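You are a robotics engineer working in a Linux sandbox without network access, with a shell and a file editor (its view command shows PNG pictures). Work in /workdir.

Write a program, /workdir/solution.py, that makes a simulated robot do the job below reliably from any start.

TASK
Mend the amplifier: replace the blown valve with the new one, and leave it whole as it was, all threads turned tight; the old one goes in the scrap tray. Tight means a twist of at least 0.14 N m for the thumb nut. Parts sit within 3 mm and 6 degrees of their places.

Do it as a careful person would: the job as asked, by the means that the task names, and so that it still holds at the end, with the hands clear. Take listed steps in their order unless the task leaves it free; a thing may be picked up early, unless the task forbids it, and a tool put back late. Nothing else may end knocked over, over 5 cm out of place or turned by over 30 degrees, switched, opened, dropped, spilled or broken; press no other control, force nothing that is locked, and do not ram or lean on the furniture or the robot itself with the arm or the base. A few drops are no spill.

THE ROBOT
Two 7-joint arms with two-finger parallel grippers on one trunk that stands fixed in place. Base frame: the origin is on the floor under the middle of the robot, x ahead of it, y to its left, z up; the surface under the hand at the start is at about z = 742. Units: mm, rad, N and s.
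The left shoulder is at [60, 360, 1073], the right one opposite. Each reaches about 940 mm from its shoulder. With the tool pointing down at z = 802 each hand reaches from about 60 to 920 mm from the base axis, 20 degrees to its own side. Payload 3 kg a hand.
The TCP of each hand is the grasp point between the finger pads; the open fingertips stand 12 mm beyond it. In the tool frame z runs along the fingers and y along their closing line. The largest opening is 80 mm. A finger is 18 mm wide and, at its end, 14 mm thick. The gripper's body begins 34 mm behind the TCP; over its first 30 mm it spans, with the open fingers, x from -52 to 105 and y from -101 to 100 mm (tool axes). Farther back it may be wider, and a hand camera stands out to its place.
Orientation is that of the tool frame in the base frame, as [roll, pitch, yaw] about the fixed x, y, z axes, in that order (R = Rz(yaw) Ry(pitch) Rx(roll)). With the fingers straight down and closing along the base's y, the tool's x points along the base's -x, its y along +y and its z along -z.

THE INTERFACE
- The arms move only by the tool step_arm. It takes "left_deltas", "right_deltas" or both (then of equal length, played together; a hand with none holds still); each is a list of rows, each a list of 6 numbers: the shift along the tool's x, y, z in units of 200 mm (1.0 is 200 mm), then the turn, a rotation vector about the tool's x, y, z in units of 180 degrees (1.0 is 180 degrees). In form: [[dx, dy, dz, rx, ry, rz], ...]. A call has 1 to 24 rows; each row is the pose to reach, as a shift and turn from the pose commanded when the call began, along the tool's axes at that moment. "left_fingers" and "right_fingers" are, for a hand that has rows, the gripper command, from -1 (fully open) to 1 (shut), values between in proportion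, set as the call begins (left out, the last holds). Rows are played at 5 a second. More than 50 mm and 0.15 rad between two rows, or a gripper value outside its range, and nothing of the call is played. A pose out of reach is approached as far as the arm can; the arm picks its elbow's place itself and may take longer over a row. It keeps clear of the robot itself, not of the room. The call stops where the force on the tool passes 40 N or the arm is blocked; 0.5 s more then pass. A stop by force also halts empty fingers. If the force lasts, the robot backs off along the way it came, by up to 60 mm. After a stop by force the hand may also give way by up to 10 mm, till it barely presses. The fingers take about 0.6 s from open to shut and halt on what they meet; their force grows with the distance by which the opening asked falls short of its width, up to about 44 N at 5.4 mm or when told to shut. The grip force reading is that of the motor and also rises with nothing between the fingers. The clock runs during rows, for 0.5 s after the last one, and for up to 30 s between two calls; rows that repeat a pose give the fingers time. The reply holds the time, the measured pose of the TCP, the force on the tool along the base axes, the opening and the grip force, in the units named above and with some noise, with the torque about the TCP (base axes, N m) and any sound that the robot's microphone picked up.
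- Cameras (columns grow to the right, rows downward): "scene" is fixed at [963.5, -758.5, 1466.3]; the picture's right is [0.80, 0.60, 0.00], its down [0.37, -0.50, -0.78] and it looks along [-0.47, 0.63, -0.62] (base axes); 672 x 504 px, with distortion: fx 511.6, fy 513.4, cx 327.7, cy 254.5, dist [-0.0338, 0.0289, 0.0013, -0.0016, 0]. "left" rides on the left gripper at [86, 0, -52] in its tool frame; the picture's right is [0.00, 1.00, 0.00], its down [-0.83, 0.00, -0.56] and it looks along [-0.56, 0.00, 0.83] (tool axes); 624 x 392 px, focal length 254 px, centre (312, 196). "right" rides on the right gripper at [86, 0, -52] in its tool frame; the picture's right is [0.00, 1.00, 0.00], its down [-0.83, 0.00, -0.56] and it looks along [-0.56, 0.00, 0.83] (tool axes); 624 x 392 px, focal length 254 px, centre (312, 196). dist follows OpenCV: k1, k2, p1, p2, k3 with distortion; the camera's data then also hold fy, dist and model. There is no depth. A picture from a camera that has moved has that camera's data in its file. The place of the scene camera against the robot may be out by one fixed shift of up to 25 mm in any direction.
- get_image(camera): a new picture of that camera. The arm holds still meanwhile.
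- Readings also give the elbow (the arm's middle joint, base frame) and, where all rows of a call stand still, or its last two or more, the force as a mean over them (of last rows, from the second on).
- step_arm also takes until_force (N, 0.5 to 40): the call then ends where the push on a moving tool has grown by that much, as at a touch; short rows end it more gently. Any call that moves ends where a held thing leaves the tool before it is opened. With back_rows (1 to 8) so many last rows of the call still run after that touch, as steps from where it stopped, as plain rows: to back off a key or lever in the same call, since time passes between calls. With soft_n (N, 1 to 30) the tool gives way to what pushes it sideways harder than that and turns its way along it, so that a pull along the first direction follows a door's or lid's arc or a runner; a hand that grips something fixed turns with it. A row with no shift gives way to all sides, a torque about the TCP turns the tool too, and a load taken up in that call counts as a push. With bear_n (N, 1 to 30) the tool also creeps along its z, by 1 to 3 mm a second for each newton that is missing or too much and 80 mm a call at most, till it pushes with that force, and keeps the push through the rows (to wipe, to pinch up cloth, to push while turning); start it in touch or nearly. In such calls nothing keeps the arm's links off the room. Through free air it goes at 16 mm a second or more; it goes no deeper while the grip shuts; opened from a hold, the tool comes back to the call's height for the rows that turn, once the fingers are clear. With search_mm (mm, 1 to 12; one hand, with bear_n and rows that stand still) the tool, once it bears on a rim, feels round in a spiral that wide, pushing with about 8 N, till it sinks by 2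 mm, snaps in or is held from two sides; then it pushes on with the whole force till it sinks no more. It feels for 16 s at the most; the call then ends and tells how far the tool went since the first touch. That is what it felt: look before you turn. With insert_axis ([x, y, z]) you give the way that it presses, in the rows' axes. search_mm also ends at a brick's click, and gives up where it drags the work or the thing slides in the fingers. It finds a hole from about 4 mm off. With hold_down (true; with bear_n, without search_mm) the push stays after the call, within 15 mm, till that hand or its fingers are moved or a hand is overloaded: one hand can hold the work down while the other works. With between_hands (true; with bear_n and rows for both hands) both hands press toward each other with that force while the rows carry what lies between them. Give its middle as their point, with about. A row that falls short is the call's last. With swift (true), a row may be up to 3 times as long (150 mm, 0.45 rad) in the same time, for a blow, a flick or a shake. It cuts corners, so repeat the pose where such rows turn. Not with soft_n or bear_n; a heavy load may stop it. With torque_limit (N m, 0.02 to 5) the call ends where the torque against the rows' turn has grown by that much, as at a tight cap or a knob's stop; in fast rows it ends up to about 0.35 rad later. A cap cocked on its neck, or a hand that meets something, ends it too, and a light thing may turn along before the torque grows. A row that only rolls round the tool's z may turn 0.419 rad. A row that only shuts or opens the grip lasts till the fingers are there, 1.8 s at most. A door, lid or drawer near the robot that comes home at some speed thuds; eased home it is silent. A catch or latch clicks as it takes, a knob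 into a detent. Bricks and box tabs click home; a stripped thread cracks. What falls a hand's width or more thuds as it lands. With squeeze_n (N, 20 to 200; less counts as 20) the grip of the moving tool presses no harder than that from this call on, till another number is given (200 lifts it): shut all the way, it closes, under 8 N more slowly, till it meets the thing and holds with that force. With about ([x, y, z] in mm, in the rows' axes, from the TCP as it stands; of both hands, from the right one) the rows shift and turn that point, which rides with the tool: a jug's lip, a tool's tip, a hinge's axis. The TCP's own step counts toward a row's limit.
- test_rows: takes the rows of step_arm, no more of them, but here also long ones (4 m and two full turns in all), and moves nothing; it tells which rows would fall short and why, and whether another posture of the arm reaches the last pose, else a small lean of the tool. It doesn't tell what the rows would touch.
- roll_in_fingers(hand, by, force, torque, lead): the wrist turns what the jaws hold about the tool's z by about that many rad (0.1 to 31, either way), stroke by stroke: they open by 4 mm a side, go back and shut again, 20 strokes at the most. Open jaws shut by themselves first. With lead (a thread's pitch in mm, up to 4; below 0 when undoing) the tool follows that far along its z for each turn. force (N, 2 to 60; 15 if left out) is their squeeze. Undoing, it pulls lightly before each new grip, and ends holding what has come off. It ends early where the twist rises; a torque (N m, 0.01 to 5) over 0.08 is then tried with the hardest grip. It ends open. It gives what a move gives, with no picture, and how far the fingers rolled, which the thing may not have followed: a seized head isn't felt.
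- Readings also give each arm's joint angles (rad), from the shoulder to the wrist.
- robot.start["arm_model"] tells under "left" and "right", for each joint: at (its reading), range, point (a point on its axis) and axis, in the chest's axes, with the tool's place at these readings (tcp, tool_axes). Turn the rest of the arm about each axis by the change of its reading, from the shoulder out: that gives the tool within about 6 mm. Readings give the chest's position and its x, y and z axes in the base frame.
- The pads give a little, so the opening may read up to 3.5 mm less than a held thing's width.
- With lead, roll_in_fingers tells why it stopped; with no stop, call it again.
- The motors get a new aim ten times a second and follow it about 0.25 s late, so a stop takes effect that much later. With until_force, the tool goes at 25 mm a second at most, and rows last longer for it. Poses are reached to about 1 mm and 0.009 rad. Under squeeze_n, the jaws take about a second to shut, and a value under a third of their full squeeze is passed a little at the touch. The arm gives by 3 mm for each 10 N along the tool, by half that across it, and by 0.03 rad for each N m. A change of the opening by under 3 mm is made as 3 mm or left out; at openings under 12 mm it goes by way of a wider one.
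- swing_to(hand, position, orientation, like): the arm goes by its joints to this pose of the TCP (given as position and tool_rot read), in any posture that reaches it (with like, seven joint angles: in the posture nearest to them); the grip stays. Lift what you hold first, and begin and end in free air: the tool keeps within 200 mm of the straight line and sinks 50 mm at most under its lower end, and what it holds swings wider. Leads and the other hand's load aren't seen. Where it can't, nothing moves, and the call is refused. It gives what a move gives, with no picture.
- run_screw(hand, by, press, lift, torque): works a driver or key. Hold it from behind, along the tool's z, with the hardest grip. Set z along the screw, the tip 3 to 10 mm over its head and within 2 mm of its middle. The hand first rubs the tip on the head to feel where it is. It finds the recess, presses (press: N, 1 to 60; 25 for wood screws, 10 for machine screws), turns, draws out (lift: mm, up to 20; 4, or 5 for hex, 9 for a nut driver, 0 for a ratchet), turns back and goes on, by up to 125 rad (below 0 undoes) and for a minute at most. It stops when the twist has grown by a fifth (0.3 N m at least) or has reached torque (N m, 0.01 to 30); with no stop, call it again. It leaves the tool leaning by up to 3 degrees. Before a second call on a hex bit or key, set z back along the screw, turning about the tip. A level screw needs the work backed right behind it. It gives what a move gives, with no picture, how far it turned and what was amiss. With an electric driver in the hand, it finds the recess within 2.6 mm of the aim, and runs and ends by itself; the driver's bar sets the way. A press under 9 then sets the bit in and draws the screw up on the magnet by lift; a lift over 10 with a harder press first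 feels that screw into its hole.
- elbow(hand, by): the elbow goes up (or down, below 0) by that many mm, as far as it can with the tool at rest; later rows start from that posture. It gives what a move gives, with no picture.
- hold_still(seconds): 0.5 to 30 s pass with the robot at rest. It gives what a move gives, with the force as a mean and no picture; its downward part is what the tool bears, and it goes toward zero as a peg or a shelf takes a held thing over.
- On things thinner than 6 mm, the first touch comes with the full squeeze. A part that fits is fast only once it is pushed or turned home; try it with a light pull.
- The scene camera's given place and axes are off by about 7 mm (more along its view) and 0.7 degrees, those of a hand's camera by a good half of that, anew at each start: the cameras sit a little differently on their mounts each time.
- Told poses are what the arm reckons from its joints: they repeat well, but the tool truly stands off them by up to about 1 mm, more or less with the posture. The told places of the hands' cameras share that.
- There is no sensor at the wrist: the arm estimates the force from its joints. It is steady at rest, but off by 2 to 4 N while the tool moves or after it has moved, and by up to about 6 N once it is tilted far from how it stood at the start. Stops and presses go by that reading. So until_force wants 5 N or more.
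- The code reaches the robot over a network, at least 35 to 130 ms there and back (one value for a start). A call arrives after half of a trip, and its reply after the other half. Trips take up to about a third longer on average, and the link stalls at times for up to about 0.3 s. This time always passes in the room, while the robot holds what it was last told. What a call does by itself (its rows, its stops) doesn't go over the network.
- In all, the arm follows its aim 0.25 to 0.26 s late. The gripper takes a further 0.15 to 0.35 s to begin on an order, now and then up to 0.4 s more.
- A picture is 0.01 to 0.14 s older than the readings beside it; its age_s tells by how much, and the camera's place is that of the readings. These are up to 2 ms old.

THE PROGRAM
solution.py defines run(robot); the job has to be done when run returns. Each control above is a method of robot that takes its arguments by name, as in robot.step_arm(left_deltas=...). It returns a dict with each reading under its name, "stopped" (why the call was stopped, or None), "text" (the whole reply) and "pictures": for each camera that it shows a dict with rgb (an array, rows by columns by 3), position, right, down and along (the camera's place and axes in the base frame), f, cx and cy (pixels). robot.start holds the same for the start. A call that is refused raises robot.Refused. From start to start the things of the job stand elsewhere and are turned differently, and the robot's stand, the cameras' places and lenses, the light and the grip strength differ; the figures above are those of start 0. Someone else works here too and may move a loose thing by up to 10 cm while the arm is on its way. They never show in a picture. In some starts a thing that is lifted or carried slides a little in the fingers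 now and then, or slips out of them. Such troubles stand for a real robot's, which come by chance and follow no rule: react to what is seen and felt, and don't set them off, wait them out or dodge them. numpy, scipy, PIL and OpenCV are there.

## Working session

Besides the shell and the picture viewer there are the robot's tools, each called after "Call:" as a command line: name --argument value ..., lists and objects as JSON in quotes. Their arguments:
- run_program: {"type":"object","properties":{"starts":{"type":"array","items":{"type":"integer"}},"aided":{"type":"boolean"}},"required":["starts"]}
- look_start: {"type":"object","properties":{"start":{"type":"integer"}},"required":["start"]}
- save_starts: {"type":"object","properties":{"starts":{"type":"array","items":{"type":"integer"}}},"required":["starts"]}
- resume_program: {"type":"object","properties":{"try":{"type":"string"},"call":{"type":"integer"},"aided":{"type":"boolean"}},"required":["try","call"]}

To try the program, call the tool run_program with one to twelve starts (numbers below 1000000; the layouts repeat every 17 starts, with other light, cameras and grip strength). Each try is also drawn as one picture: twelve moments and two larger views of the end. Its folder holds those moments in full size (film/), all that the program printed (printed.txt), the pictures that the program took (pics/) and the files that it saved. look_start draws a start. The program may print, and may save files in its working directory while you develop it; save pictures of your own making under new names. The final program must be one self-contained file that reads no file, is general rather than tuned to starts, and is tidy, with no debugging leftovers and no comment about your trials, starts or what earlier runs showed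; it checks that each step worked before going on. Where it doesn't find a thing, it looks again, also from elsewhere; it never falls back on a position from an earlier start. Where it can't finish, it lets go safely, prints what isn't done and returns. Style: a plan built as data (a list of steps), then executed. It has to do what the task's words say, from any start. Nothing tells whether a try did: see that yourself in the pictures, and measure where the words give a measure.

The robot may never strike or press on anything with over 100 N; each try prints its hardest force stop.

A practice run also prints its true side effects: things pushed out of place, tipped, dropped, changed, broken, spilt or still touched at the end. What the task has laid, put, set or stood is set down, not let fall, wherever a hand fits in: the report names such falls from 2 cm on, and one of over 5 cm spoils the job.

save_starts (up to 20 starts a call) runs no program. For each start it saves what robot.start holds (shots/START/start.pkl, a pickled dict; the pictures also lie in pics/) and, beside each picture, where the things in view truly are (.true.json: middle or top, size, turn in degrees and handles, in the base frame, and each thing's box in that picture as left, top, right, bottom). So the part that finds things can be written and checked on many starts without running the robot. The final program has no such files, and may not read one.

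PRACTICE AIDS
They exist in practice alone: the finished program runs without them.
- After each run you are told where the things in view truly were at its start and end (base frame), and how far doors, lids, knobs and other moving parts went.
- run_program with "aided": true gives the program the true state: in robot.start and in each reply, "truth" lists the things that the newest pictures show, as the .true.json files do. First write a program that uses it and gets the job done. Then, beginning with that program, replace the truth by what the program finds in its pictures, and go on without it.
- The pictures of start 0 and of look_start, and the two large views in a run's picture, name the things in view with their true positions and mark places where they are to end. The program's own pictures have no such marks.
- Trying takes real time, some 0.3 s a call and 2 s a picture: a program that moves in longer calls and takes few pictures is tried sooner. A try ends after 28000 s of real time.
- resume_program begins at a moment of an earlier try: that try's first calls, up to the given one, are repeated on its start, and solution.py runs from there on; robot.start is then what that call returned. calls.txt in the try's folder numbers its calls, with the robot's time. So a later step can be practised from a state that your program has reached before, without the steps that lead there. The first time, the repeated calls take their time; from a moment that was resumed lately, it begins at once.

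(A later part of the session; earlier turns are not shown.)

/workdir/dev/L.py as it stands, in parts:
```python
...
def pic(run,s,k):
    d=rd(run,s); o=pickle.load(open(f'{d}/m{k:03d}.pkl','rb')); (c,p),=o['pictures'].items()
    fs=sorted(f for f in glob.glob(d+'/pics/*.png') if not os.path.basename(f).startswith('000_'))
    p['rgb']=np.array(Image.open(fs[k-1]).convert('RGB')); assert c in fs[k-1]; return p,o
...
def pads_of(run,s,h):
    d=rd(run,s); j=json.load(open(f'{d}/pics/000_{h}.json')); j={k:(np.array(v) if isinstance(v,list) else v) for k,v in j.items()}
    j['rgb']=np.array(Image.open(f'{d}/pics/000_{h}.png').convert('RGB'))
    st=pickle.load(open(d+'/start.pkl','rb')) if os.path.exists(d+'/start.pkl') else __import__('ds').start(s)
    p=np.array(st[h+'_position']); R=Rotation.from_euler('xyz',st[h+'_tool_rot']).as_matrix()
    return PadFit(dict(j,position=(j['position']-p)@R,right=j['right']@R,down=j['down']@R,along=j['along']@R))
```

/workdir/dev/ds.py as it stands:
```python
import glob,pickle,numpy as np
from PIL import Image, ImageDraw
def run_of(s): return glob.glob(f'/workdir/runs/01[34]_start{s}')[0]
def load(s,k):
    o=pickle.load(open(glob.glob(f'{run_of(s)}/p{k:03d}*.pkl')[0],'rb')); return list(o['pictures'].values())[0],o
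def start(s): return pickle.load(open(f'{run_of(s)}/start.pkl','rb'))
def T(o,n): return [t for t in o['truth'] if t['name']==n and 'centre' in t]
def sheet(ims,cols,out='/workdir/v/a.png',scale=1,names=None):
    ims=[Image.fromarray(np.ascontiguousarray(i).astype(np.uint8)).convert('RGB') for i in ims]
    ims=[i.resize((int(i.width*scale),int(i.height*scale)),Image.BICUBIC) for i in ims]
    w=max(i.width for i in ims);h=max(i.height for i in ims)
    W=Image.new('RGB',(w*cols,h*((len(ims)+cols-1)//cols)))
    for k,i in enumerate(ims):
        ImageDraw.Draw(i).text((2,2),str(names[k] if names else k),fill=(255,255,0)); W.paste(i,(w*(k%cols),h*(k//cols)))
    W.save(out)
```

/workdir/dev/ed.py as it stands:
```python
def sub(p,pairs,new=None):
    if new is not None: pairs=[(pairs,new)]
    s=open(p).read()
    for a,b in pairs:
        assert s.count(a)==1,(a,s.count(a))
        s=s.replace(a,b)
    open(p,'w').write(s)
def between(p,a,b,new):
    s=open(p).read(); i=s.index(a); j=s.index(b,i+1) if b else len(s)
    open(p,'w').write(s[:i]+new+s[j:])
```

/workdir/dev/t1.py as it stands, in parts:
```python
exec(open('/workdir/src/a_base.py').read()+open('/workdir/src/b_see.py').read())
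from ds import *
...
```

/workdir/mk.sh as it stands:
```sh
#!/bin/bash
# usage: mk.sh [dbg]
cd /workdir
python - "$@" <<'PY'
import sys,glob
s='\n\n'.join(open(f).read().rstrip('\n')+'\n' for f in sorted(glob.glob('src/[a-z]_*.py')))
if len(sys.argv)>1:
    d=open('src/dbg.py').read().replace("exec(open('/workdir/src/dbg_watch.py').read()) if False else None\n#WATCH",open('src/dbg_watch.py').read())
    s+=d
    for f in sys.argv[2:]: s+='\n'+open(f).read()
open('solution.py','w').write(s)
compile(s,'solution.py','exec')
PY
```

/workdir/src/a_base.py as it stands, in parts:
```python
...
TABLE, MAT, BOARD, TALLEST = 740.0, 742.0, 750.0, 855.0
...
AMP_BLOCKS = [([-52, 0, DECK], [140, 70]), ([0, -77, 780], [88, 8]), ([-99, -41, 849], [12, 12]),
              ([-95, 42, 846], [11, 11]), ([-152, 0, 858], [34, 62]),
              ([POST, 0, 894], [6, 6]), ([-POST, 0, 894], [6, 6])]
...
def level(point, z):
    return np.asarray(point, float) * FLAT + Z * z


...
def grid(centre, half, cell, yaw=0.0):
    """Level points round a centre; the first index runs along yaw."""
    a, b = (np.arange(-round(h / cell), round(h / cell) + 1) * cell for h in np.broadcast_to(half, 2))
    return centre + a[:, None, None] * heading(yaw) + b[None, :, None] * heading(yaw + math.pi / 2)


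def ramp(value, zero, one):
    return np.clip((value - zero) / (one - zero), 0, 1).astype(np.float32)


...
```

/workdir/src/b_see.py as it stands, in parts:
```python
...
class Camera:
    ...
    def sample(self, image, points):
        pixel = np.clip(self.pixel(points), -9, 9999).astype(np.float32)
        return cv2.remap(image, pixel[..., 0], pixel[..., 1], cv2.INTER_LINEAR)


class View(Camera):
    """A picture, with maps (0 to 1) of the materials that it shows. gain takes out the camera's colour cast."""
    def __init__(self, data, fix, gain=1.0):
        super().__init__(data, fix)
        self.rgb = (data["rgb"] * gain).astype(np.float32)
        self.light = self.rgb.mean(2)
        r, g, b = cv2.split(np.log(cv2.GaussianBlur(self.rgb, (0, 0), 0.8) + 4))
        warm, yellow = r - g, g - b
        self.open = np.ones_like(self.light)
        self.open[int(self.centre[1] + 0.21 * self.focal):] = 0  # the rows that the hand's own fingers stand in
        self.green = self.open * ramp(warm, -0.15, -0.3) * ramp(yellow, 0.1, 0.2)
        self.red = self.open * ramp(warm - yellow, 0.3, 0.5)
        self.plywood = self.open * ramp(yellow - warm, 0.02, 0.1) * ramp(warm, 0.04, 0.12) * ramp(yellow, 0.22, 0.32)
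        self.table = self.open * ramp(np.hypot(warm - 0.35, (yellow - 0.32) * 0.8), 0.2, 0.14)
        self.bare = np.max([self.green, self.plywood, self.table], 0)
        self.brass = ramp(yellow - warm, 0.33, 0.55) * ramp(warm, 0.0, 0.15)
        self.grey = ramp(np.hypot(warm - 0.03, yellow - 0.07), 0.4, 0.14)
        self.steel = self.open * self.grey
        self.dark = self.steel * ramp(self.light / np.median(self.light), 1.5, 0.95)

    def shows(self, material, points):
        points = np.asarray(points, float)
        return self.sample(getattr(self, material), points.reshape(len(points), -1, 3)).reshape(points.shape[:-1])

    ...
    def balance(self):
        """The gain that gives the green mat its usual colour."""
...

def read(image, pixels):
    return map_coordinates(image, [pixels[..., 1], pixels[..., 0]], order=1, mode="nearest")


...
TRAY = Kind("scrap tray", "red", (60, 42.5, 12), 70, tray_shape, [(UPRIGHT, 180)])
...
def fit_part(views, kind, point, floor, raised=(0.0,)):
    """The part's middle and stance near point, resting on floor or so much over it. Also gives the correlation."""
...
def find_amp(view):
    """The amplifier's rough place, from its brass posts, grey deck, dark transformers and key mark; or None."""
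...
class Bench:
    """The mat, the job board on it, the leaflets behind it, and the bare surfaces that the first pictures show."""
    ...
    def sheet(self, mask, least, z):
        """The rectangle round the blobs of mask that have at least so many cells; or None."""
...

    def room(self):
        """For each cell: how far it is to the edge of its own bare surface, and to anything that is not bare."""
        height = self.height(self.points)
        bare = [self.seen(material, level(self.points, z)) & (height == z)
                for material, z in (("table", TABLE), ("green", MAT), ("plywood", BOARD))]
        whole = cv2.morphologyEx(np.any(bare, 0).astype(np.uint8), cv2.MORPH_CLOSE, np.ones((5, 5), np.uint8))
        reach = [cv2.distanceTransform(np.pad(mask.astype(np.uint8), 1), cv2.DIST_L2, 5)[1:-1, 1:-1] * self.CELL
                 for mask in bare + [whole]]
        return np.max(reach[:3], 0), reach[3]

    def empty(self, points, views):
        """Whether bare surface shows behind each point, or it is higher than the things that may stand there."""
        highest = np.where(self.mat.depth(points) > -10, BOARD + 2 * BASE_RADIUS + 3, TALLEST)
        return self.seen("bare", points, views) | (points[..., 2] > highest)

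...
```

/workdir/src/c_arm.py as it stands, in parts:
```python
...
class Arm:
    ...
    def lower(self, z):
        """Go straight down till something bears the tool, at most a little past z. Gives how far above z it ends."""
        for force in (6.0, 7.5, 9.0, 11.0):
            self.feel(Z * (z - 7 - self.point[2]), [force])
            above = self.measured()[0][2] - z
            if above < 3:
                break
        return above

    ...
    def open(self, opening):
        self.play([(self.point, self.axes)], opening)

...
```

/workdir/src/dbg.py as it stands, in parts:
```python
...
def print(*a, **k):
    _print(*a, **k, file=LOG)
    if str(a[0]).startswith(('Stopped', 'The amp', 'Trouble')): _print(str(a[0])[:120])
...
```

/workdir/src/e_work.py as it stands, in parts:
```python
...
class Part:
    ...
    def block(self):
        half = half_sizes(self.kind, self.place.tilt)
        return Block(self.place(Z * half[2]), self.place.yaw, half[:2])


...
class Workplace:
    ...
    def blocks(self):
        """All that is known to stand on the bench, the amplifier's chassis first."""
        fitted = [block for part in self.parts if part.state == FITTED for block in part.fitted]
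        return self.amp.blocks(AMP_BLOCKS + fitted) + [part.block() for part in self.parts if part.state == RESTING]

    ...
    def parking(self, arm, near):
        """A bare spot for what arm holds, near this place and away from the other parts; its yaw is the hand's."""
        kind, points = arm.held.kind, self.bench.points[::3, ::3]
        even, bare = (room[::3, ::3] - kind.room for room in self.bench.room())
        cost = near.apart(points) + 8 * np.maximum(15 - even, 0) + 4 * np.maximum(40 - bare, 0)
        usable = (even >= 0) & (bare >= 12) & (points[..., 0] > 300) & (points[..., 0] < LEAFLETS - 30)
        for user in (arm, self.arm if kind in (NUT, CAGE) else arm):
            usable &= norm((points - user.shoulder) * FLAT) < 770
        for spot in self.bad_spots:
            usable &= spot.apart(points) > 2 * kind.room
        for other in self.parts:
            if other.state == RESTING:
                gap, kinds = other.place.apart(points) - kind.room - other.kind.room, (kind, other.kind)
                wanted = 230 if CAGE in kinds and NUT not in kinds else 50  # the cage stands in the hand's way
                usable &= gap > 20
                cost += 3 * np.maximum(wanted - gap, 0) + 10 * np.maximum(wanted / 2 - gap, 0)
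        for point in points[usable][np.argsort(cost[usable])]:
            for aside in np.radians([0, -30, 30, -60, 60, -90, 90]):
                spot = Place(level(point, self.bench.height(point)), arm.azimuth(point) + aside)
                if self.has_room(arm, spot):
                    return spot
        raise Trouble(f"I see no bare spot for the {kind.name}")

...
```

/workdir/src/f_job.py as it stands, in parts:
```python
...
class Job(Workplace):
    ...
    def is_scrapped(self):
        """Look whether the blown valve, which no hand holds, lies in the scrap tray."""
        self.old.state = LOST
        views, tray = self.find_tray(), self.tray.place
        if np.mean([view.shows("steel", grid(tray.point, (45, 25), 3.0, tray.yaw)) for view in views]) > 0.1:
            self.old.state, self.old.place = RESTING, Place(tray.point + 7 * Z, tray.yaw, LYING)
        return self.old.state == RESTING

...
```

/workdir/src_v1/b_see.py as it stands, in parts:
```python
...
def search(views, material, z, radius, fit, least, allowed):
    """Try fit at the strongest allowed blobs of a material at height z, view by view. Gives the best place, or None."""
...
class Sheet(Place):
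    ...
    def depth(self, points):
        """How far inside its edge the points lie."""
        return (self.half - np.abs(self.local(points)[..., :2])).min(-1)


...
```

```bash
cd /workdir; for s in 3 16; do sed -n '/^7 lay the/,$p' runs/024_start$s/log.txt | cut -c1-220 | sed -n 7,22p; echo; done; sed -n '/^6 put the cage/,/^7 lay/p' runs/024_start11/log.txt | cut -c1-220
```

```text
    [278 p18] fit_part: scrap tray (<[ 466.  -254.1  762. ] -2.0>, 0.88) floor 750.0 truth [([461.0, -254.0, 762.0], -2.0, 0)]
    [278 p18] examine: scrap tray guess <[ 464.2 -249.8  762. ] 2.0> -> <[ 466.  -254.1  762. ] -2.0>
    [278 p18] find_tray: share [0.0, 0.0, 0.0] old [([465.0, -240.0, 878.0], 82.0, 91)]
    [282 p18] lower: 0.0 r [ 447.7 -253.3  771. ] d[0.7 0.2 0. ] F[0.8, 1.2, 1.7] w30.8/24.3
    [299 p21] fit_part: scrap tray (<[ 465.9 -254.2  762. ] -4.0>, 0.52) floor 750.0 truth [([461.0, -254.0, 762.0], -2.0, 0)]
    [299 p21] examine: scrap tray guess <[ 466.  -254.1  762. ] -2.0> -> None
    [309 p24] sightings: scrap tray ((<[ 465.8 -250.8  762. ] 178.0>, 0.60))
    [309 p24] sightings: scrap tray ((<[ 466.1 -256.   762. ] -2.0>, 0.58))
    [309 p24] sightings: scrap tray ((<[ 461.8 -249.5  762. ] 4.0>, 0.47))
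    [323 p27] fit_part: scrap tray (<[ 463.9 -253.3  766. ] -2.0>, 0.56) floor 750.0 truth [([461.0, -254.0, 762.0], -2.0, 0)]
    [323 p27] examine: scrap tray guess <[ 465.8 -250.8  762. ] 178.0> -> None
    [327 p28] sightings: scrap tray ((<[ 466.6 -250.3  762. ] 178.0>, 0.58))
    [330 p29] sightings: scrap tray ((<[ 466.5 -251.8  762. ] -2.0>, 0.49))
    [337 p31] sightings: scrap tray ((<[ 462.2 -260.5  762. ] 2.0>, 0.48))
    [341 p32] sightings: scrap tray ((<[ 465.8 -247.1  762. ] 174.0>, 0.57))
   !! Trouble I cannot find the scrap tray | find:1121 < find_tray:1553 < is_scrapped:1560 < scrap_valve:1583 < wrapped:1817

    [351 p18] fit_part: scrap tray (<[ 415.  -254.6  762. ] 82.0>, 0.86) floor 750.0 truth [([412.0, -253.0, 762.0], 83.0, 0)]
    [351 p18] examine: scrap tray guess <[ 414.1 -250.   762. ] 82.0> -> <[ 415.  -254.6  762. ] 82.0>
    [351 p18] find_tray: share [0.0, 0.0, 0.0] old [([414.0, -239.0, 879.0], 122.0, 91)]
    [353 p18] lower: 0.4 r [ 412.3 -272.3  771.4] d[-0.1  1.1  0. ] F[1.2, 2.3, -0.5] w30.8/28.6
    [370 p21] fit_part: scrap tray (<[ 415.1 -254.3  762. ] 82.0>, 0.53) floor 750.0 truth [([412.0, -253.0, 762.0], 83.0, 0)]
    [370 p21] examine: scrap tray guess <[ 415.  -254.6  762. ] 82.0> -> None
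    [380 p24] sightings: scrap tray ((<[ 414.  -252.4  762. ] 80.0>, 0.57))
    [380 p24] sightings: scrap tray ((<[ 411.7 -256.3  762. ] 84.0>, 0.59))
    [394 p27] fit_part: scrap tray (<[ 413.1 -253.4  766. ] 84.0>, 0.56) floor 750.0 truth [([412.0, -253.0, 762.0], 83.0, 0)]
    [394 p27] examine: scrap tray guess <[ 411.7 -256.3  762. ] 84.0> -> None
    [398 p28] sightings: scrap tray ((<[ 414.5 -251.5  762. ] 82.0>, 0.58))
    [409 p31] sightings: scrap tray ((<[ 415.5 -248.9  762. ] 84.0>, 0.59))
      [411] SWING right [-0.171, -0.7, -0.141, 2.634, -0.094, 1.203, -0.243] [379.5, -470.3, 1100.2]
    [414 p32] sightings: scrap tray ((<[ 414.3 -256.2  762. ] 84.0>, 0.59))
   !! Trouble I cannot find the scrap tray | find:1121 < find_tray:1553 < is_scrapped:1560 < scrap_valve:1583 < wrapped:1817
      l [ 542.3  547.1 1079.3] d[ 1.4  0.9 -0.7] F[-0.8, 0.4, -1.0] w47.2/0.0 [-0.159, -0.096, -0.208, 2.159, -0.017, 1.08, 0.014]

6 put the cage aside (call 213, pic 12, t 336.8) q2 0.215 0.15
    [217 p13] follow: <[711.4 -81.2   0. ] -104.5> cage [([711.0, -80.0, 856.0], -104.0, 0)] nuts [([567.0, 18.0, 746.0], 158.0, 0), ([594.0, -189.0, 746.0], -161.0, 0)] new [([474.0, -418.0, 765.0], 144.0, 92)]
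    [217] grasp right cage at [711.4 -81.2 893. ] yaw 76 z-axis [   0.    0. -100.] middle [ 0.  0. 37.] lean 0 w 46.0 cost ()
    [230 p13] take: r [711.7 -81.7 892.5] d[-0.1 -0.8 -0.3] F[1.5, -1.3, -0.7] w45.5/25.1
    [232 p14] fit_held_cage: above 1.12 turn -0.20 truth [([712.0, -80.0, 856.0], -104.0, 0)]
    [234 p14] parking: <[612. -63. 740.] -61.7>
    [238 p14] feel: touched r [611.7 -63.  860.4] d[-0.3  0.   3.4] F[0.3, -1.8, 0.9] w45.5/25.1
    [239 p14] feel: touched r [611.6 -62.8 860.3] d[-0.4  0.2  3.3] F[0.6, -2.4, 0.7] w45.5/24.9
    [240 p14] feel: touched r [611.5 -62.7 860.3] d[-0.5  0.3  3.3] F[0.8, -2.3, 1.3] w45.5/25.5
    [240 p14] lower: 35.3 r [611.5 -62.7 860.3] d[-0.5  0.3  3.3] F[0.8, -2.3, 1.3] w45.5/25.5
   !! Trouble the cage met something before it was down | set_down:1223 < put_aside:1232 < park_cage:1508 < wrapped:1817
      l [ 380.7  469.6 1099.9] d[ 0.7 -0.4 -0.1] F[-0.2, 1.0, 2.2] w80.1/0.1 [-0.576, -0.703, 0.215, 2.627, 0.147, 1.211, -0.464]
      r [611.5 -62.7 860.3] d[-0.5  0.3  3.3] F[0.8, -2.3, 1.3] w45.5/25.5 [0.41, 0.518, 0.087, 1.923, -0.072, 0.703, 1.613]
      truth {'thumb nut': [([567.0, 18.0, 746.0], 158.0, 0), ([594.0, -189.0, 746.0], -161.0, 0)], 'valve cage': [([612.0, -64.0, 824.0], 119.0, 1)], 'new valve': [([474.0, -418.0, 765.0], 144.0, 92)], 'blown valve': [([
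Trouble while I tried to put the cage aside: the cage met something before it was down.
6 put the cage aside (call 245, pic 17, t 381.8) q2 0.206 0.094
    [245 p17] parking: <[441.  18. 740.] 44.8>
    [249 p17] lower: -0.6 r [441.1  17.5 824.4] d[ 0.1 -0.5  0. ] F[0.6, 1.2, 1.5] w45.5/24.8
7 lay the blown valve in the scrap tray (call 251, pic 17, t 396.1) q2 0.206 0.326
```

```bash
cd /workdir; cat dev/L.py; ls runs/024_start11/pics | head -30; cd dev; python L.py 2 1.3 24:11:4 24:11:5 24:11:15 24:11:17
```

```text
import glob,pickle,json,sys,os,re
for f in sorted(glob.glob('/workdir/src/[a-z]_*.py')): exec(compile(open(f).read(),f,'exec'))
from ds import sheet,T
from PIL import Image
np.set_printoptions(precision=2,suppress=True,linewidth=200)
def rd(run,s): return glob.glob(f'/workdir/runs/{int(run):03d}_start{s}')[0]
def pic(run,s,k):
    d=rd(run,s); o=pickle.load(open(f'{d}/m{k:03d}.pkl','rb')); (c,p),=o['pictures'].items()
    fs=sorted(f for f in glob.glob(d+'/pics/*.png') if not os.path.basename(f).startswith('000_'))
    p['rgb']=np.array(Image.open(fs[k-1]).convert('RGB')); assert c in fs[k-1]; return p,o
def npics(run,s): return len(glob.glob(rd(run,s)+'/m*.pkl'))
def show(items,cols=3,scale=.8,gam=.8):
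    sheet([255*(pic(*i)[0]['rgb']/255.)**gam for i in items],cols,scale=scale,names=items)
if __name__=='__main__':
    show([tuple(int(x) for x in a.split(':')) for a in sys.argv[3:]],int(sys.argv[1]),float(sys.argv[2]))
def pads_of(run,s,h):
    d=rd(run,s); j=json.load(open(f'{d}/pics/000_{h}.json')); j={k:(np.array(v) if isinstance(v,list) else v) for k,v in j.items()}
    j['rgb']=np.array(Image.open(f'{d}/pics/000_{h}.png').convert('RGB'))
    st=pickle.load(open(d+'/start.pkl','rb')) if os.path.exists(d+'/start.pkl') else __import__('ds').start(s)
    p=np.array(st[h+'_position']); R=Rotation.from_euler('xyz',st[h+'_tool_rot']).as_matrix()
    return PadFit(dict(j,position=(j['position']-p)@R,right=j['right']@R,down=j['down']@R,along=j['along']@R))
000_left.json
000_left.png
000_right.json
000_right.png
000_scene.json
000_scene.png
003_right.json
003_right.png
007_right.json
007_right.png
010_left.json
010_left.png
014_left.json
014_left.png
017_left.json
017_left.png
024_right.json
024_right.png
027_right.json
027_right.png
031_right.json
031_right.png
035_right.json
035_right.png
039_right.json
039_right.png
043_right.json
043_right.png
154_right.json
154_right.png
```

View /workdir/v/a.png

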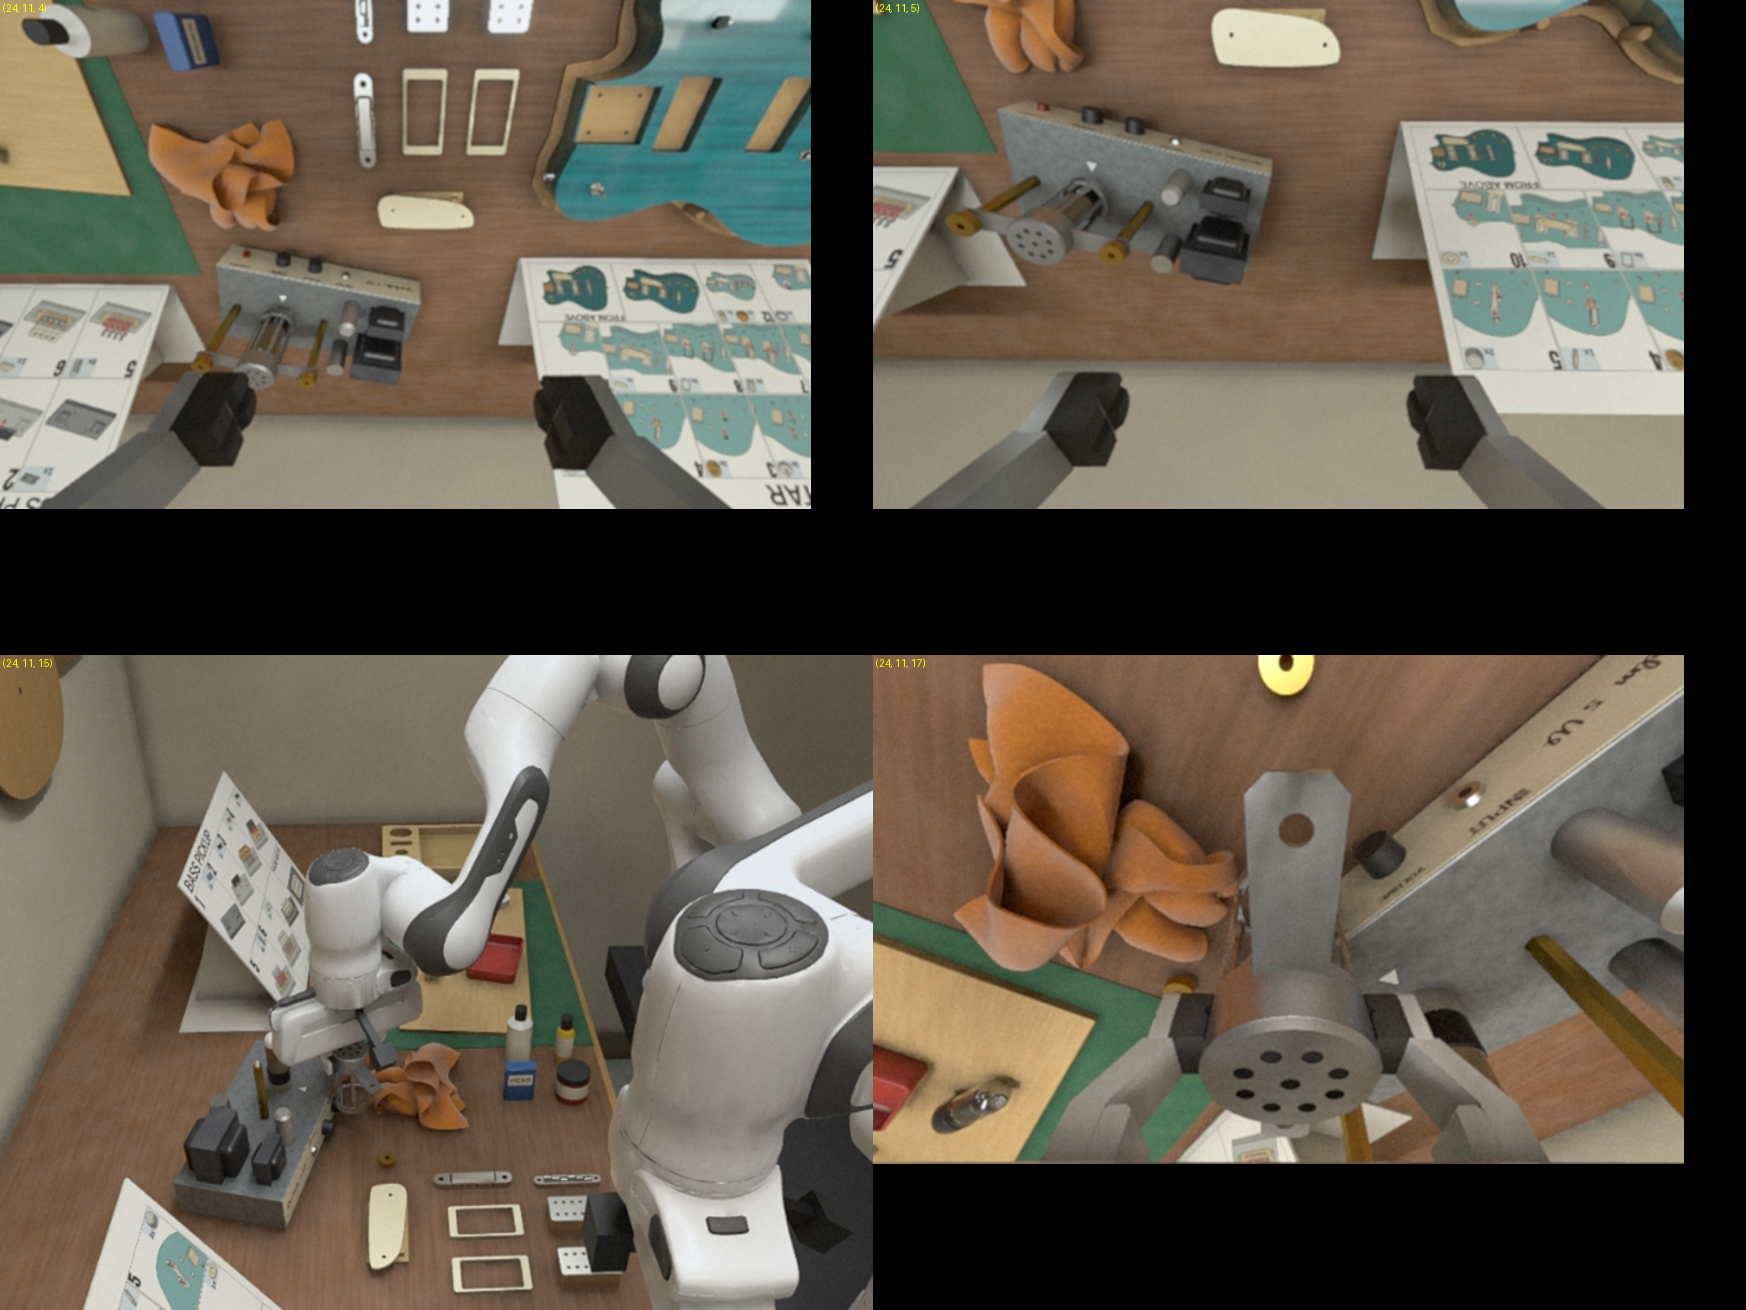

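```bash
cd /workdir/dev; cat > r1.py <<'E'
from L import *
def survey(run,s):
    views=[]; gains={}
    for k in range(1,6):
        p,o=pic(run,s,k); h=list(o['pictures'])[0]
        if h not in gains: gains[h]=[1.0,pads_of(run,s,h).fix]
        v=View(p,gains[h][1],gains[h][0]); gains[h][0]=gains[h][0]*v.balance(); views.append(View(p,gains[h][1],gains[h][0]))
    amp=find_amp(views[-1]); return views,amp,Bench(views,amp.blocks(AMP_BLOCKS)[0])
if __name__=='__main__':
    run,s=int(sys.argv[1]),int(sys.argv[2])
    views,amp,b=survey(run,s)
    pts=level(b.points,TABLE)
    ims=[]
    for v in views[2:]:
        im=v.sample(v.rgb,pts); t=v.sample(v.table,pts)
        o=im.copy(); o[t>0.5]=o[t>0.5]*0.6+[0,0,100]
        ims+= [im[::-1,::-1][:,80:400],o[::-1,::-1][:,80:400]]
    even,bare=b.room()
    ims+=[np.dstack([np.clip(x*5,0,255)]*3)[::-1,::-1][:,80:400] for x in (even,bare)]
    sheet(ims,4,scale=1.4)
E
python r1.py 24 11
```

```text
(no output)
```

View /workdir/v/a.png

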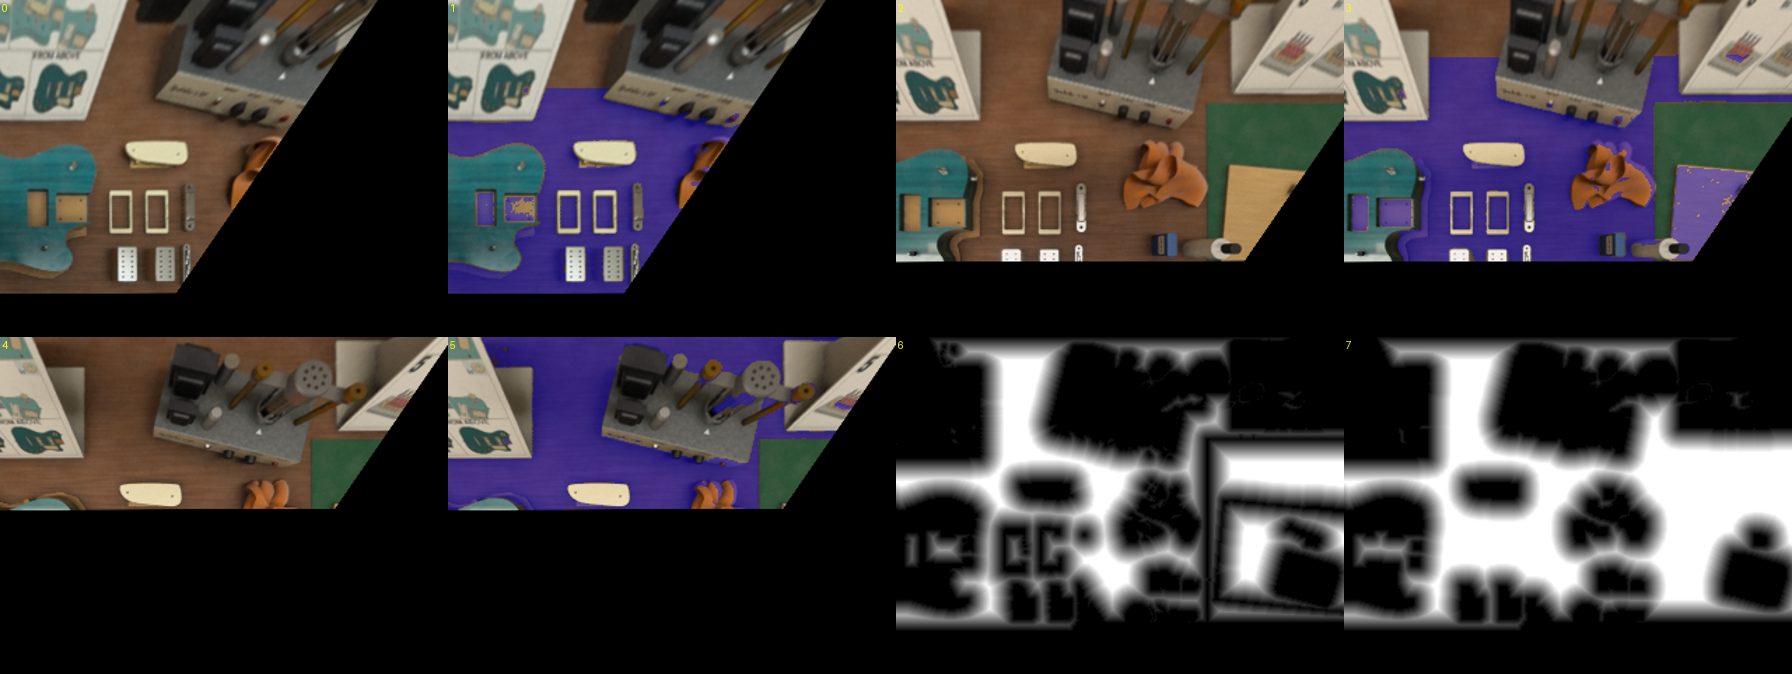

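```bash
cd /workdir; python - <<'E'
import sys; sys.path.insert(0,'dev')
from ed import *
between('src/b_see.py','    def room(self):','    def empty(','''    def room(self):
        """For each cell: how far it is to the edge of its own surface, and to anything that is not bare."""
        height, bare = self.height(self.points), 0
        edge = np.min([np.abs(sheet.depth(self.points)) for sheet in (self.mat, self.board) if sheet], 0)
        for view in self.views:
            shown = [(view.shows(material, level(self.points, z)) > 0.5) & (height == z)
                     for material, z in (("table", TABLE), ("green", MAT), ("plywood", BOARD))]
            bare = bare | cv2.erode(np.any(shown + [edge < 9], 0).astype(np.uint8), np.ones((5, 5), np.uint8))
        return edge - 4, (cv2.distanceTransform(np.pad(bare, 1), cv2.DIST_L2, 5)[1:-1, 1:-1] + 1) * self.CELL

''')
sub('src/b_see.py','''        self.red = self.open * ramp(warm - yellow, 0.3, 0.5)
''','''        self.red = filled(self.open * ramp(warm - yellow, 0.3, 0.5))
''')
sub('src/b_see.py','''def read(image, pixels):''','''def filled(image):
    """The map with the hollows of its blobs filled in."""
    for outline in cv2.findContours((image > 0.5).astype(np.uint8), cv2.RETR_EXTERNAL, cv2.CHAIN_APPROX_SIMPLE)[0]:
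        cv2.fillConvexPoly(image, cv2.convexHull(outline), 1.0)
    return image


def read(image, pixels):''')
sub('src/e_work.py','''        even, bare = (room[::3, ::3] - kind.room for room in self.bench.room())
''','''        even, bare = (room[::3, ::3] - kind.room for room in self.bench.room())
        bare = np.min([bare] + [-block.depth(points) - kind.room for block in self.amp.blocks(AMP_BLOCKS)], 0)
''')
sub('src/c_arm.py','''        for force in (6.0, 7.5, 9.0, 11.0):''','''        for force in (6.0, 8.0):''')
E
cd dev; cat > r2.py <<'E'
from r1 import *
ims=[]
for a in sys.argv[1:]:
    run,s=map(int,a.split(':'))
    views,amp,b=survey(run,s)
    pts=level(b.points,TABLE)
    im=np.zeros(pts.shape,np.float32)
    for v in (views[1],views[0],views[4],views[2],views[3]):
        m=v.sample(v.open,pts)>0.9; im[m]=v.sample(v.rgb,pts)[m]
    even,bare=b.room()
    bare=np.min([bare]+[-k.depth(b.points) for k in amp.blocks(AMP_BLOCKS)],0)
    im[(bare>=29)&(even>=17)]+=[0,0,90]; im[(bare>=40)&(even>=28)]+=[0,90,0]
    ims.append(np.clip(im,0,255)[::-1,::-1])
sheet(ims,2,scale=1.5)
E
python r2.py 24:3 24:5 24:11 24:16
cat > r3.py <<'E'
from r1 import *
for s in (3,5,11,16):
    fx=pads_of(24,s,'right').fix
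    ks=[int(re.search(r'p(\d+)\]',l).group(1)) for l in open(rd(24,s)+'/log.txt') if 'fit_part: scrap' in l][:2]
    for k in ks:
        vs=[View(pic(24,s,j)[0],fx) for j in (k-2,k-1,k)]; t=[x['centre'] for x in pic(24,s,k)[1]['truth'] if x['name']=='scrap tray' and 'centre' in x][0]
        p,sc=fit_part(vs,TRAY,np.array(t),750)
        print(s,k,p.point-t,round(sc,2),[round(float(v.shows('steel',grid(p.point,(45,25),3.,p.yaw)).mean()),2) for v in vs])
E
python r3.py
```

```text
3 18 [ 5.1  -0.47  0.  ] 0.87 [0.0, 0.0, 0.0]
3 21 [ 5.15 -0.28  0.  ] 0.87 [0.14, 0.1, 0.19]
5 20 [2.06 1.31 0.  ] 0.9 [0.0, 0.0, 0.0]
5 23 [2.03 1.17 0.  ] 0.9 [0.16, 0.16, 0.15]
11 21 [ 1.32 -3.73  0.  ] 0.86 [0.0, 0.0, 0.0]
11 24 [ 1.06 -4.79  0.  ] 0.88 [0.14, 0.21, 0.23]
16 18 [ 3.12 -1.8   0.  ] 0.87 [0.0, 0.0, 0.03]
16 21 [ 3.21 -1.48  0.  ] 0.87 [0.21, 0.17, 0.39]
```

View /workdir/v/a.png

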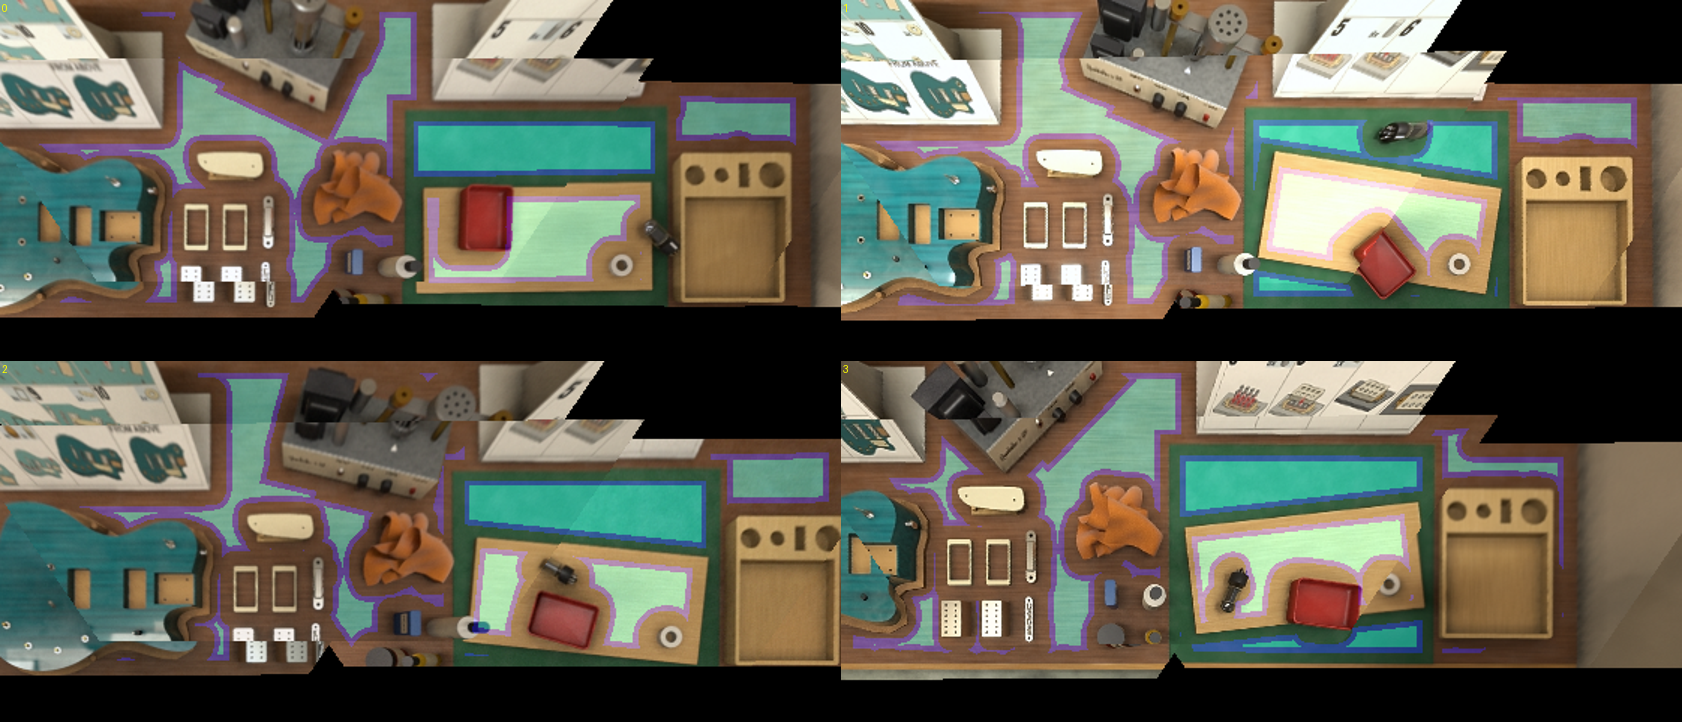

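```bash
cd /workdir; sed -i 's/for view in views\]) > 0.1:/for view in views]) > 0.06:/' src/f_job.py; grep -n "> 0.06" src/f_job.py; ./mk.sh dbg && echo ok
```

```text
282:        if np.mean([view.shows("steel", grid(tray.point, (45, 25), 3.0, tray.yaw)) for view in views]) > 0.06:
ok
```

Call:
run_program --starts '[3,11,5,16]' --aided true

```text
start 3: the program ran to its end; ended at 892 s after 566 calls; force stops 0; side effects: none; picture: runs/025_start3/film.png
truly, at the start (base frame, mm): valve amplifier middle [793.0, 145.0, 817.0], turned -116.0 degrees; valve cage middle [777.0, 95.0, 856.0], turned -116.0 degrees; new valve middle [416.0, -618.0, 762.0], turned -40.0 degrees; thumb nut middle [804.0, 151.0, 893.0], turned -116.0 degrees; thumb nut middle [751.0, 39.0, 893.0], turned -116.0 degrees; blown valve middle [777.0, 95.0, 842.0], turned -116.0 degrees; scrap tray top [461.0, -254.0, 754.0], turned -2.0 degrees; scrap tray middle [461.0, -254.0, 762.0], turned -2.0 degrees; leaflet middle [799.0, -380.0, 873.0], turned -90.0 degrees; plywood job board middle [422.0, -378.0, 754.0], turned -90.0 degrees; finger guard middle [566.0, 228.0, 755.0], turned -90.0 degrees; guard rest middle [567.0, 230.0, 747.0], turned -90.0 degrees; polish bottle middle [370.0, -80.0, 792.0], turned -90.0 degrees; pickup ring middle [447.0, 221.0, 744.0], turned -90.0 degrees; pickup ring middle [447.0, 297.0, 744.0], turned -90.0 degrees; tailpiece middle [457.0, 155.0, 747.0], turned -90.0 degrees
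truly, at the end (base frame, mm): valve amplifier middle [795.0, 143.0, 817.0], turned -115.0 degrees; valve cage middle [667.0, 207.0, 788.0], turned 16.0 degrees; new valve middle [416.0, -618.0, 762.0], turned -40.0 degrees; thumb nut middle [604.0, 117.0, 746.0], turned -167.0 degrees; thumb nut middle [641.0, 8.0, 746.0], turned -115.0 degrees; blown valve middle [465.0, -258.0, 769.0], turned -86.0 degrees; scrap tray top [461.0, -254.0, 754.0], turned -2.0 degrees; plywood job board middle [422.0, -378.0, 754.0], turned -90.0 degrees; pickup ring middle [447.0, 297.0, 744.0], turned -90.0 degrees; scrap tray middle [461.0, -254.0, 762.0], turned -2.0 degrees; covered pickup middle [335.0, 221.0, 753.0], turned -90.0 degrees; pickup ring middle [447.0, 221.0, 744.0], turned -90.0 degrees
Trouble while I tried to fit the new valve: the fingers met something on their way to the new valve.
Trouble while I tried to fit the new valve: the fingers met something on their way to the new valve.
Trouble while I tried to fit the new valve: the fingers met something on their way to the new valve.
Trouble while I tried to fit the new valve: the fingers met something on their way to the new valve.
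Trouble while I tried to fit the new valve: the fingers met something on their way to the new valve.
Trouble while I tried to fit the new valve: the fingers met something on their way to the new valve.
Stopped. Not done: fit the new valve; put the cage back; start the near thumb nut; screw the near thumb nut tight; start

start 11: the program ran to its end; ended at 2846 s after 1852 calls; force stops 0; side effects: none; picture: runs/025_start11/film.png
truly, at the start (base frame, mm): valve amplifier middle [718.0, -27.0, 817.0], turned -104.0 degrees; valve cage middle [713.0, -79.0, 856.0], turned -104.0 degrees; new valve middle [474.0, -418.0, 765.0], turned 144.0 degrees; thumb nut middle [727.0, -19.0, 893.0], turned -104.0 degrees; thumb nut middle [698.0, -140.0, 893.0], turned -104.0 degrees; blown valve middle [713.0, -79.0, 842.0], turned -104.0 degrees; scrap tray top [378.0, -432.0, 754.0], turned -105.0 degrees; scrap tray middle [378.0, -432.0, 762.0], turned -105.0 degrees; polish bottle middle [370.0, -180.0, 792.0], turned -90.0 degrees; fret oil bottle middle [301.0, -180.0, 783.0], turned -90.0 degrees; plywood job board middle [422.0, -476.0, 754.0], turned -95.0 degrees; pick tin middle [378.0, -105.0, 770.0], turned -90.0 degrees; wax jar middle [301.0, -105.0, 765.0], turned -90.0 degrees; orange duster middle [520.0, -118.0, 762.0], its own corners [[569.0, -86.0, 741.0], [595.0, -158.0, 743.0], [475.0, -88.0, 771.0], [455.0, -45.0, 741.0]], 20% lying open
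truly, at the end (base frame, mm): valve amplifier middle [718.0, -27.0, 817.0], turned -104.0 degrees; valve cage middle [638.0, 135.0, 788.0], turned -169.0 degrees; new valve middle [603.0, -405.0, 757.0], turned 79.0 degrees; thumb nut middle [558.0, 0.0, 746.0], turned -173.0 degrees; thumb nut middle [603.0, -252.0, 748.0], turned -167.0 degrees; blown valve middle [385.0, -437.0, 769.0], turned 156.0 degrees; scrap tray top [378.0, -432.0, 754.0], turned -105.0 degrees; scrap tray middle [378.0, -432.0, 762.0], turned -105.0 degrees; plywood job board middle [422.0, -476.0, 754.0], turned -95.0 degrees; polish bottle middle [370.0, -180.0, 792.0], turned -90.0 degrees; fret oil bottle middle [301.0, -180.0, 783.0], turned -90.0 degrees
Trouble while I tried to fit the new valve: I cannot get a good grip on the new valve.
Trouble while I tried to fit the new valve: I cannot get a good grip on the new valve.
Trouble while I tried to fit the new valve: I cannot get a good grip on the new valve.
Trouble while I tried to fit the new valve: the new valve slipped out of the right hand.
Trouble while I tried to fit the new valve: I cannot get a good grip on the new valve.
Trouble while I tried to fit the new valve: I cannot get a good grip on the new valve.
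Stopped. Not done: fit the new valve; put the cage back; start the near thumb nut; screw the near thumb nut tight; start

start 5: the program ran to its end; ended at 1455 s after 945 calls; force stops 0; side effects: none; picture: runs/025_start5/film.png
truly, at the start (base frame, mm): valve amplifier middle [747.0, 50.0, 817.0], turned -111.0 degrees; valve cage middle [735.0, -1.0, 856.0], turned -111.0 degrees; new valve middle [627.0, -413.0, 758.0], turned -179.0 degrees; thumb nut middle [758.0, 57.0, 893.0], turned -111.0 degrees; thumb nut middle [712.0, -58.0, 893.0], turned -111.0 degrees; blown valve middle [735.0, -1.0, 842.0], turned -111.0 degrees; scrap tray top [376.0, -387.0, 754.0], turned 40.0 degrees; plywood job board middle [455.0, -382.0, 754.0], turned -99.0 degrees; scrap tray middle [376.0, -387.0, 762.0], turned 40.0 degrees; tailpiece middle [457.0, 155.0, 747.0], turned -90.0 degrees; polish bottle middle [370.0, -80.0, 792.0], turned -90.0 degrees; finger guard middle [566.0, 229.0, 755.0], turned -90.0 degrees; leaflet middle [799.0, -380.0, 873.0], turned -90.0 degrees; pickup ring middle [447.0, 221.0, 744.0], turned -90.0 degrees; guard rest middle [567.0, 230.0, 747.0], turned -90.0 degrees; orange duster middle [520.0, -18.0, 762.0], its own corners [[569.0, 14.0, 741.0], [595.0, -58.0, 743.0], [475.0, 12.0, 771.0], [455.0, 55.0, 741.0]], 20% lying open
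truly, at the end (base frame, mm): valve amplifier middle [745.0, 51.0, 817.0], turned -112.0 degrees; valve cage middle [732.0, 0.0, 856.0], turned -112.0 degrees; new valve middle [730.0, 1.0, 843.0], turned -113.0 degrees; thumb nut middle [511.0, 133.0, 750.0], turned -17.0 degrees; thumb nut middle [594.0, 90.0, 746.0], turned -169.0 degrees; blown valve middle [383.0, -388.0, 769.0], turned -44.0 degrees; scrap tray top [376.0, -387.0, 754.0], turned 40.0 degrees; scrap tray middle [376.0, -387.0, 762.0], turned 40.0 degrees; plywood job board middle [455.0, -382.0, 754.0], turned -99.0 degrees; pickup ring middle [447.0, 297.0, 744.0], turned -90.0 degrees; covered pickup middle [335.0, 221.0, 753.0], turned -90.0 degrees; pickup ring middle [447.0, 221.0, 744.0], turned -90.0 degrees
Trouble while I tried to start the near thumb nut: the left hand missed the thumb nut.
Trouble while I tried to start the near thumb nut: the left hand missed the thumb nut.
Trouble while I tried to start the near thumb nut: the left hand missed the thumb nut.
Trouble while I tried to start the near thumb nut: the left hand missed the thumb nut.
Trouble while I tried to start the near thumb nut: the left hand missed the thumb nut.
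Trouble while I tried to start the near thumb nut: the left hand missed the thumb nut.
Stopped. Not done: start the near thumb nut; screw the near thumb nut tight; start the far thumb nut; screw the far thum

start 16: the program ran to its end; ended at 2374 s after 2010 calls; force stops 0; side effects: none; picture: runs/025_start16/film.png
truly, at the start (base frame, mm): valve amplifier middle [815.0, 308.0, 817.0], turned -44.0 degrees; valve cage middle [858.0, 277.0, 856.0], turned -44.0 degrees; new valve middle [438.0, -82.0, 765.0], turned -119.0 degrees; thumb nut middle [813.0, 320.0, 893.0], turned -44.0 degrees; thumb nut middle [902.0, 235.0, 893.0], turned -44.0 degrees; blown valve middle [858.0, 277.0, 842.0], turned -44.0 degrees; scrap tray top [412.0, -253.0, 754.0], turned 83.0 degrees; leaflet middle [849.0, -230.0, 873.0], turned -90.0 degrees; pickup ring middle [497.0, 447.0, 744.0], turned -90.0 degrees; finger guard middle [616.0, 379.0, 755.0], turned -90.0 degrees; pickup ring middle [497.0, 371.0, 744.0], turned -90.0 degrees; guard rest middle [617.0, 380.0, 747.0], turned -90.0 degrees; plywood job board middle [486.0, -235.0, 754.0], turned -84.0 degrees
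truly, at the end (base frame, mm): valve amplifier middle [815.0, 308.0, 817.0], turned -44.0 degrees; valve cage middle [667.0, -18.0, 790.0], turned -122.0 degrees; blown valve middle [410.0, -254.0, 769.0], turned 166.0 degrees; scrap tray top [412.0, -253.0, 754.0], turned 83.0 degrees; covered pickup middle [385.0, 371.0, 753.0], turned -90.0 degrees; pickup ring middle [497.0, 447.0, 744.0], turned -90.0 degrees; pickup ring middle [497.0, 371.0, 744.0], turned -90.0 degrees; bridge middle [385.0, 310.0, 746.0], turned -90.0 degrees; maple caddy middle [485.0, -608.0, 753.0], turned -90.0 degrees; scrap tray middle [412.0, -253.0, 762.0], turned 83.0 degrees; tailpiece middle [507.0, 305.0, 747.0], turned -90.0 degrees; plywood job board middle [486.0, -235.0, 754.0], turned -84.0 degrees
Trouble while I tried to put the cage back: the cage's strap does not go over the posts.
Trouble while I tried to put the cage back: the cage's strap does not go over the posts.
Trouble while I tried to put the cage back: the cage's strap does not go over the posts.
Trouble while I tried to put the cage back: the cage's strap does not go over the posts.
Trouble while I tried to put the cage back: the cage's strap does not go over the posts.
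Trouble while I tried to put the cage back: the cage's strap does not go over the posts.
Stopped. Not done: put the cage back; start the near thumb nut; screw the near thumb nut tight; start the far thumb nut;
```

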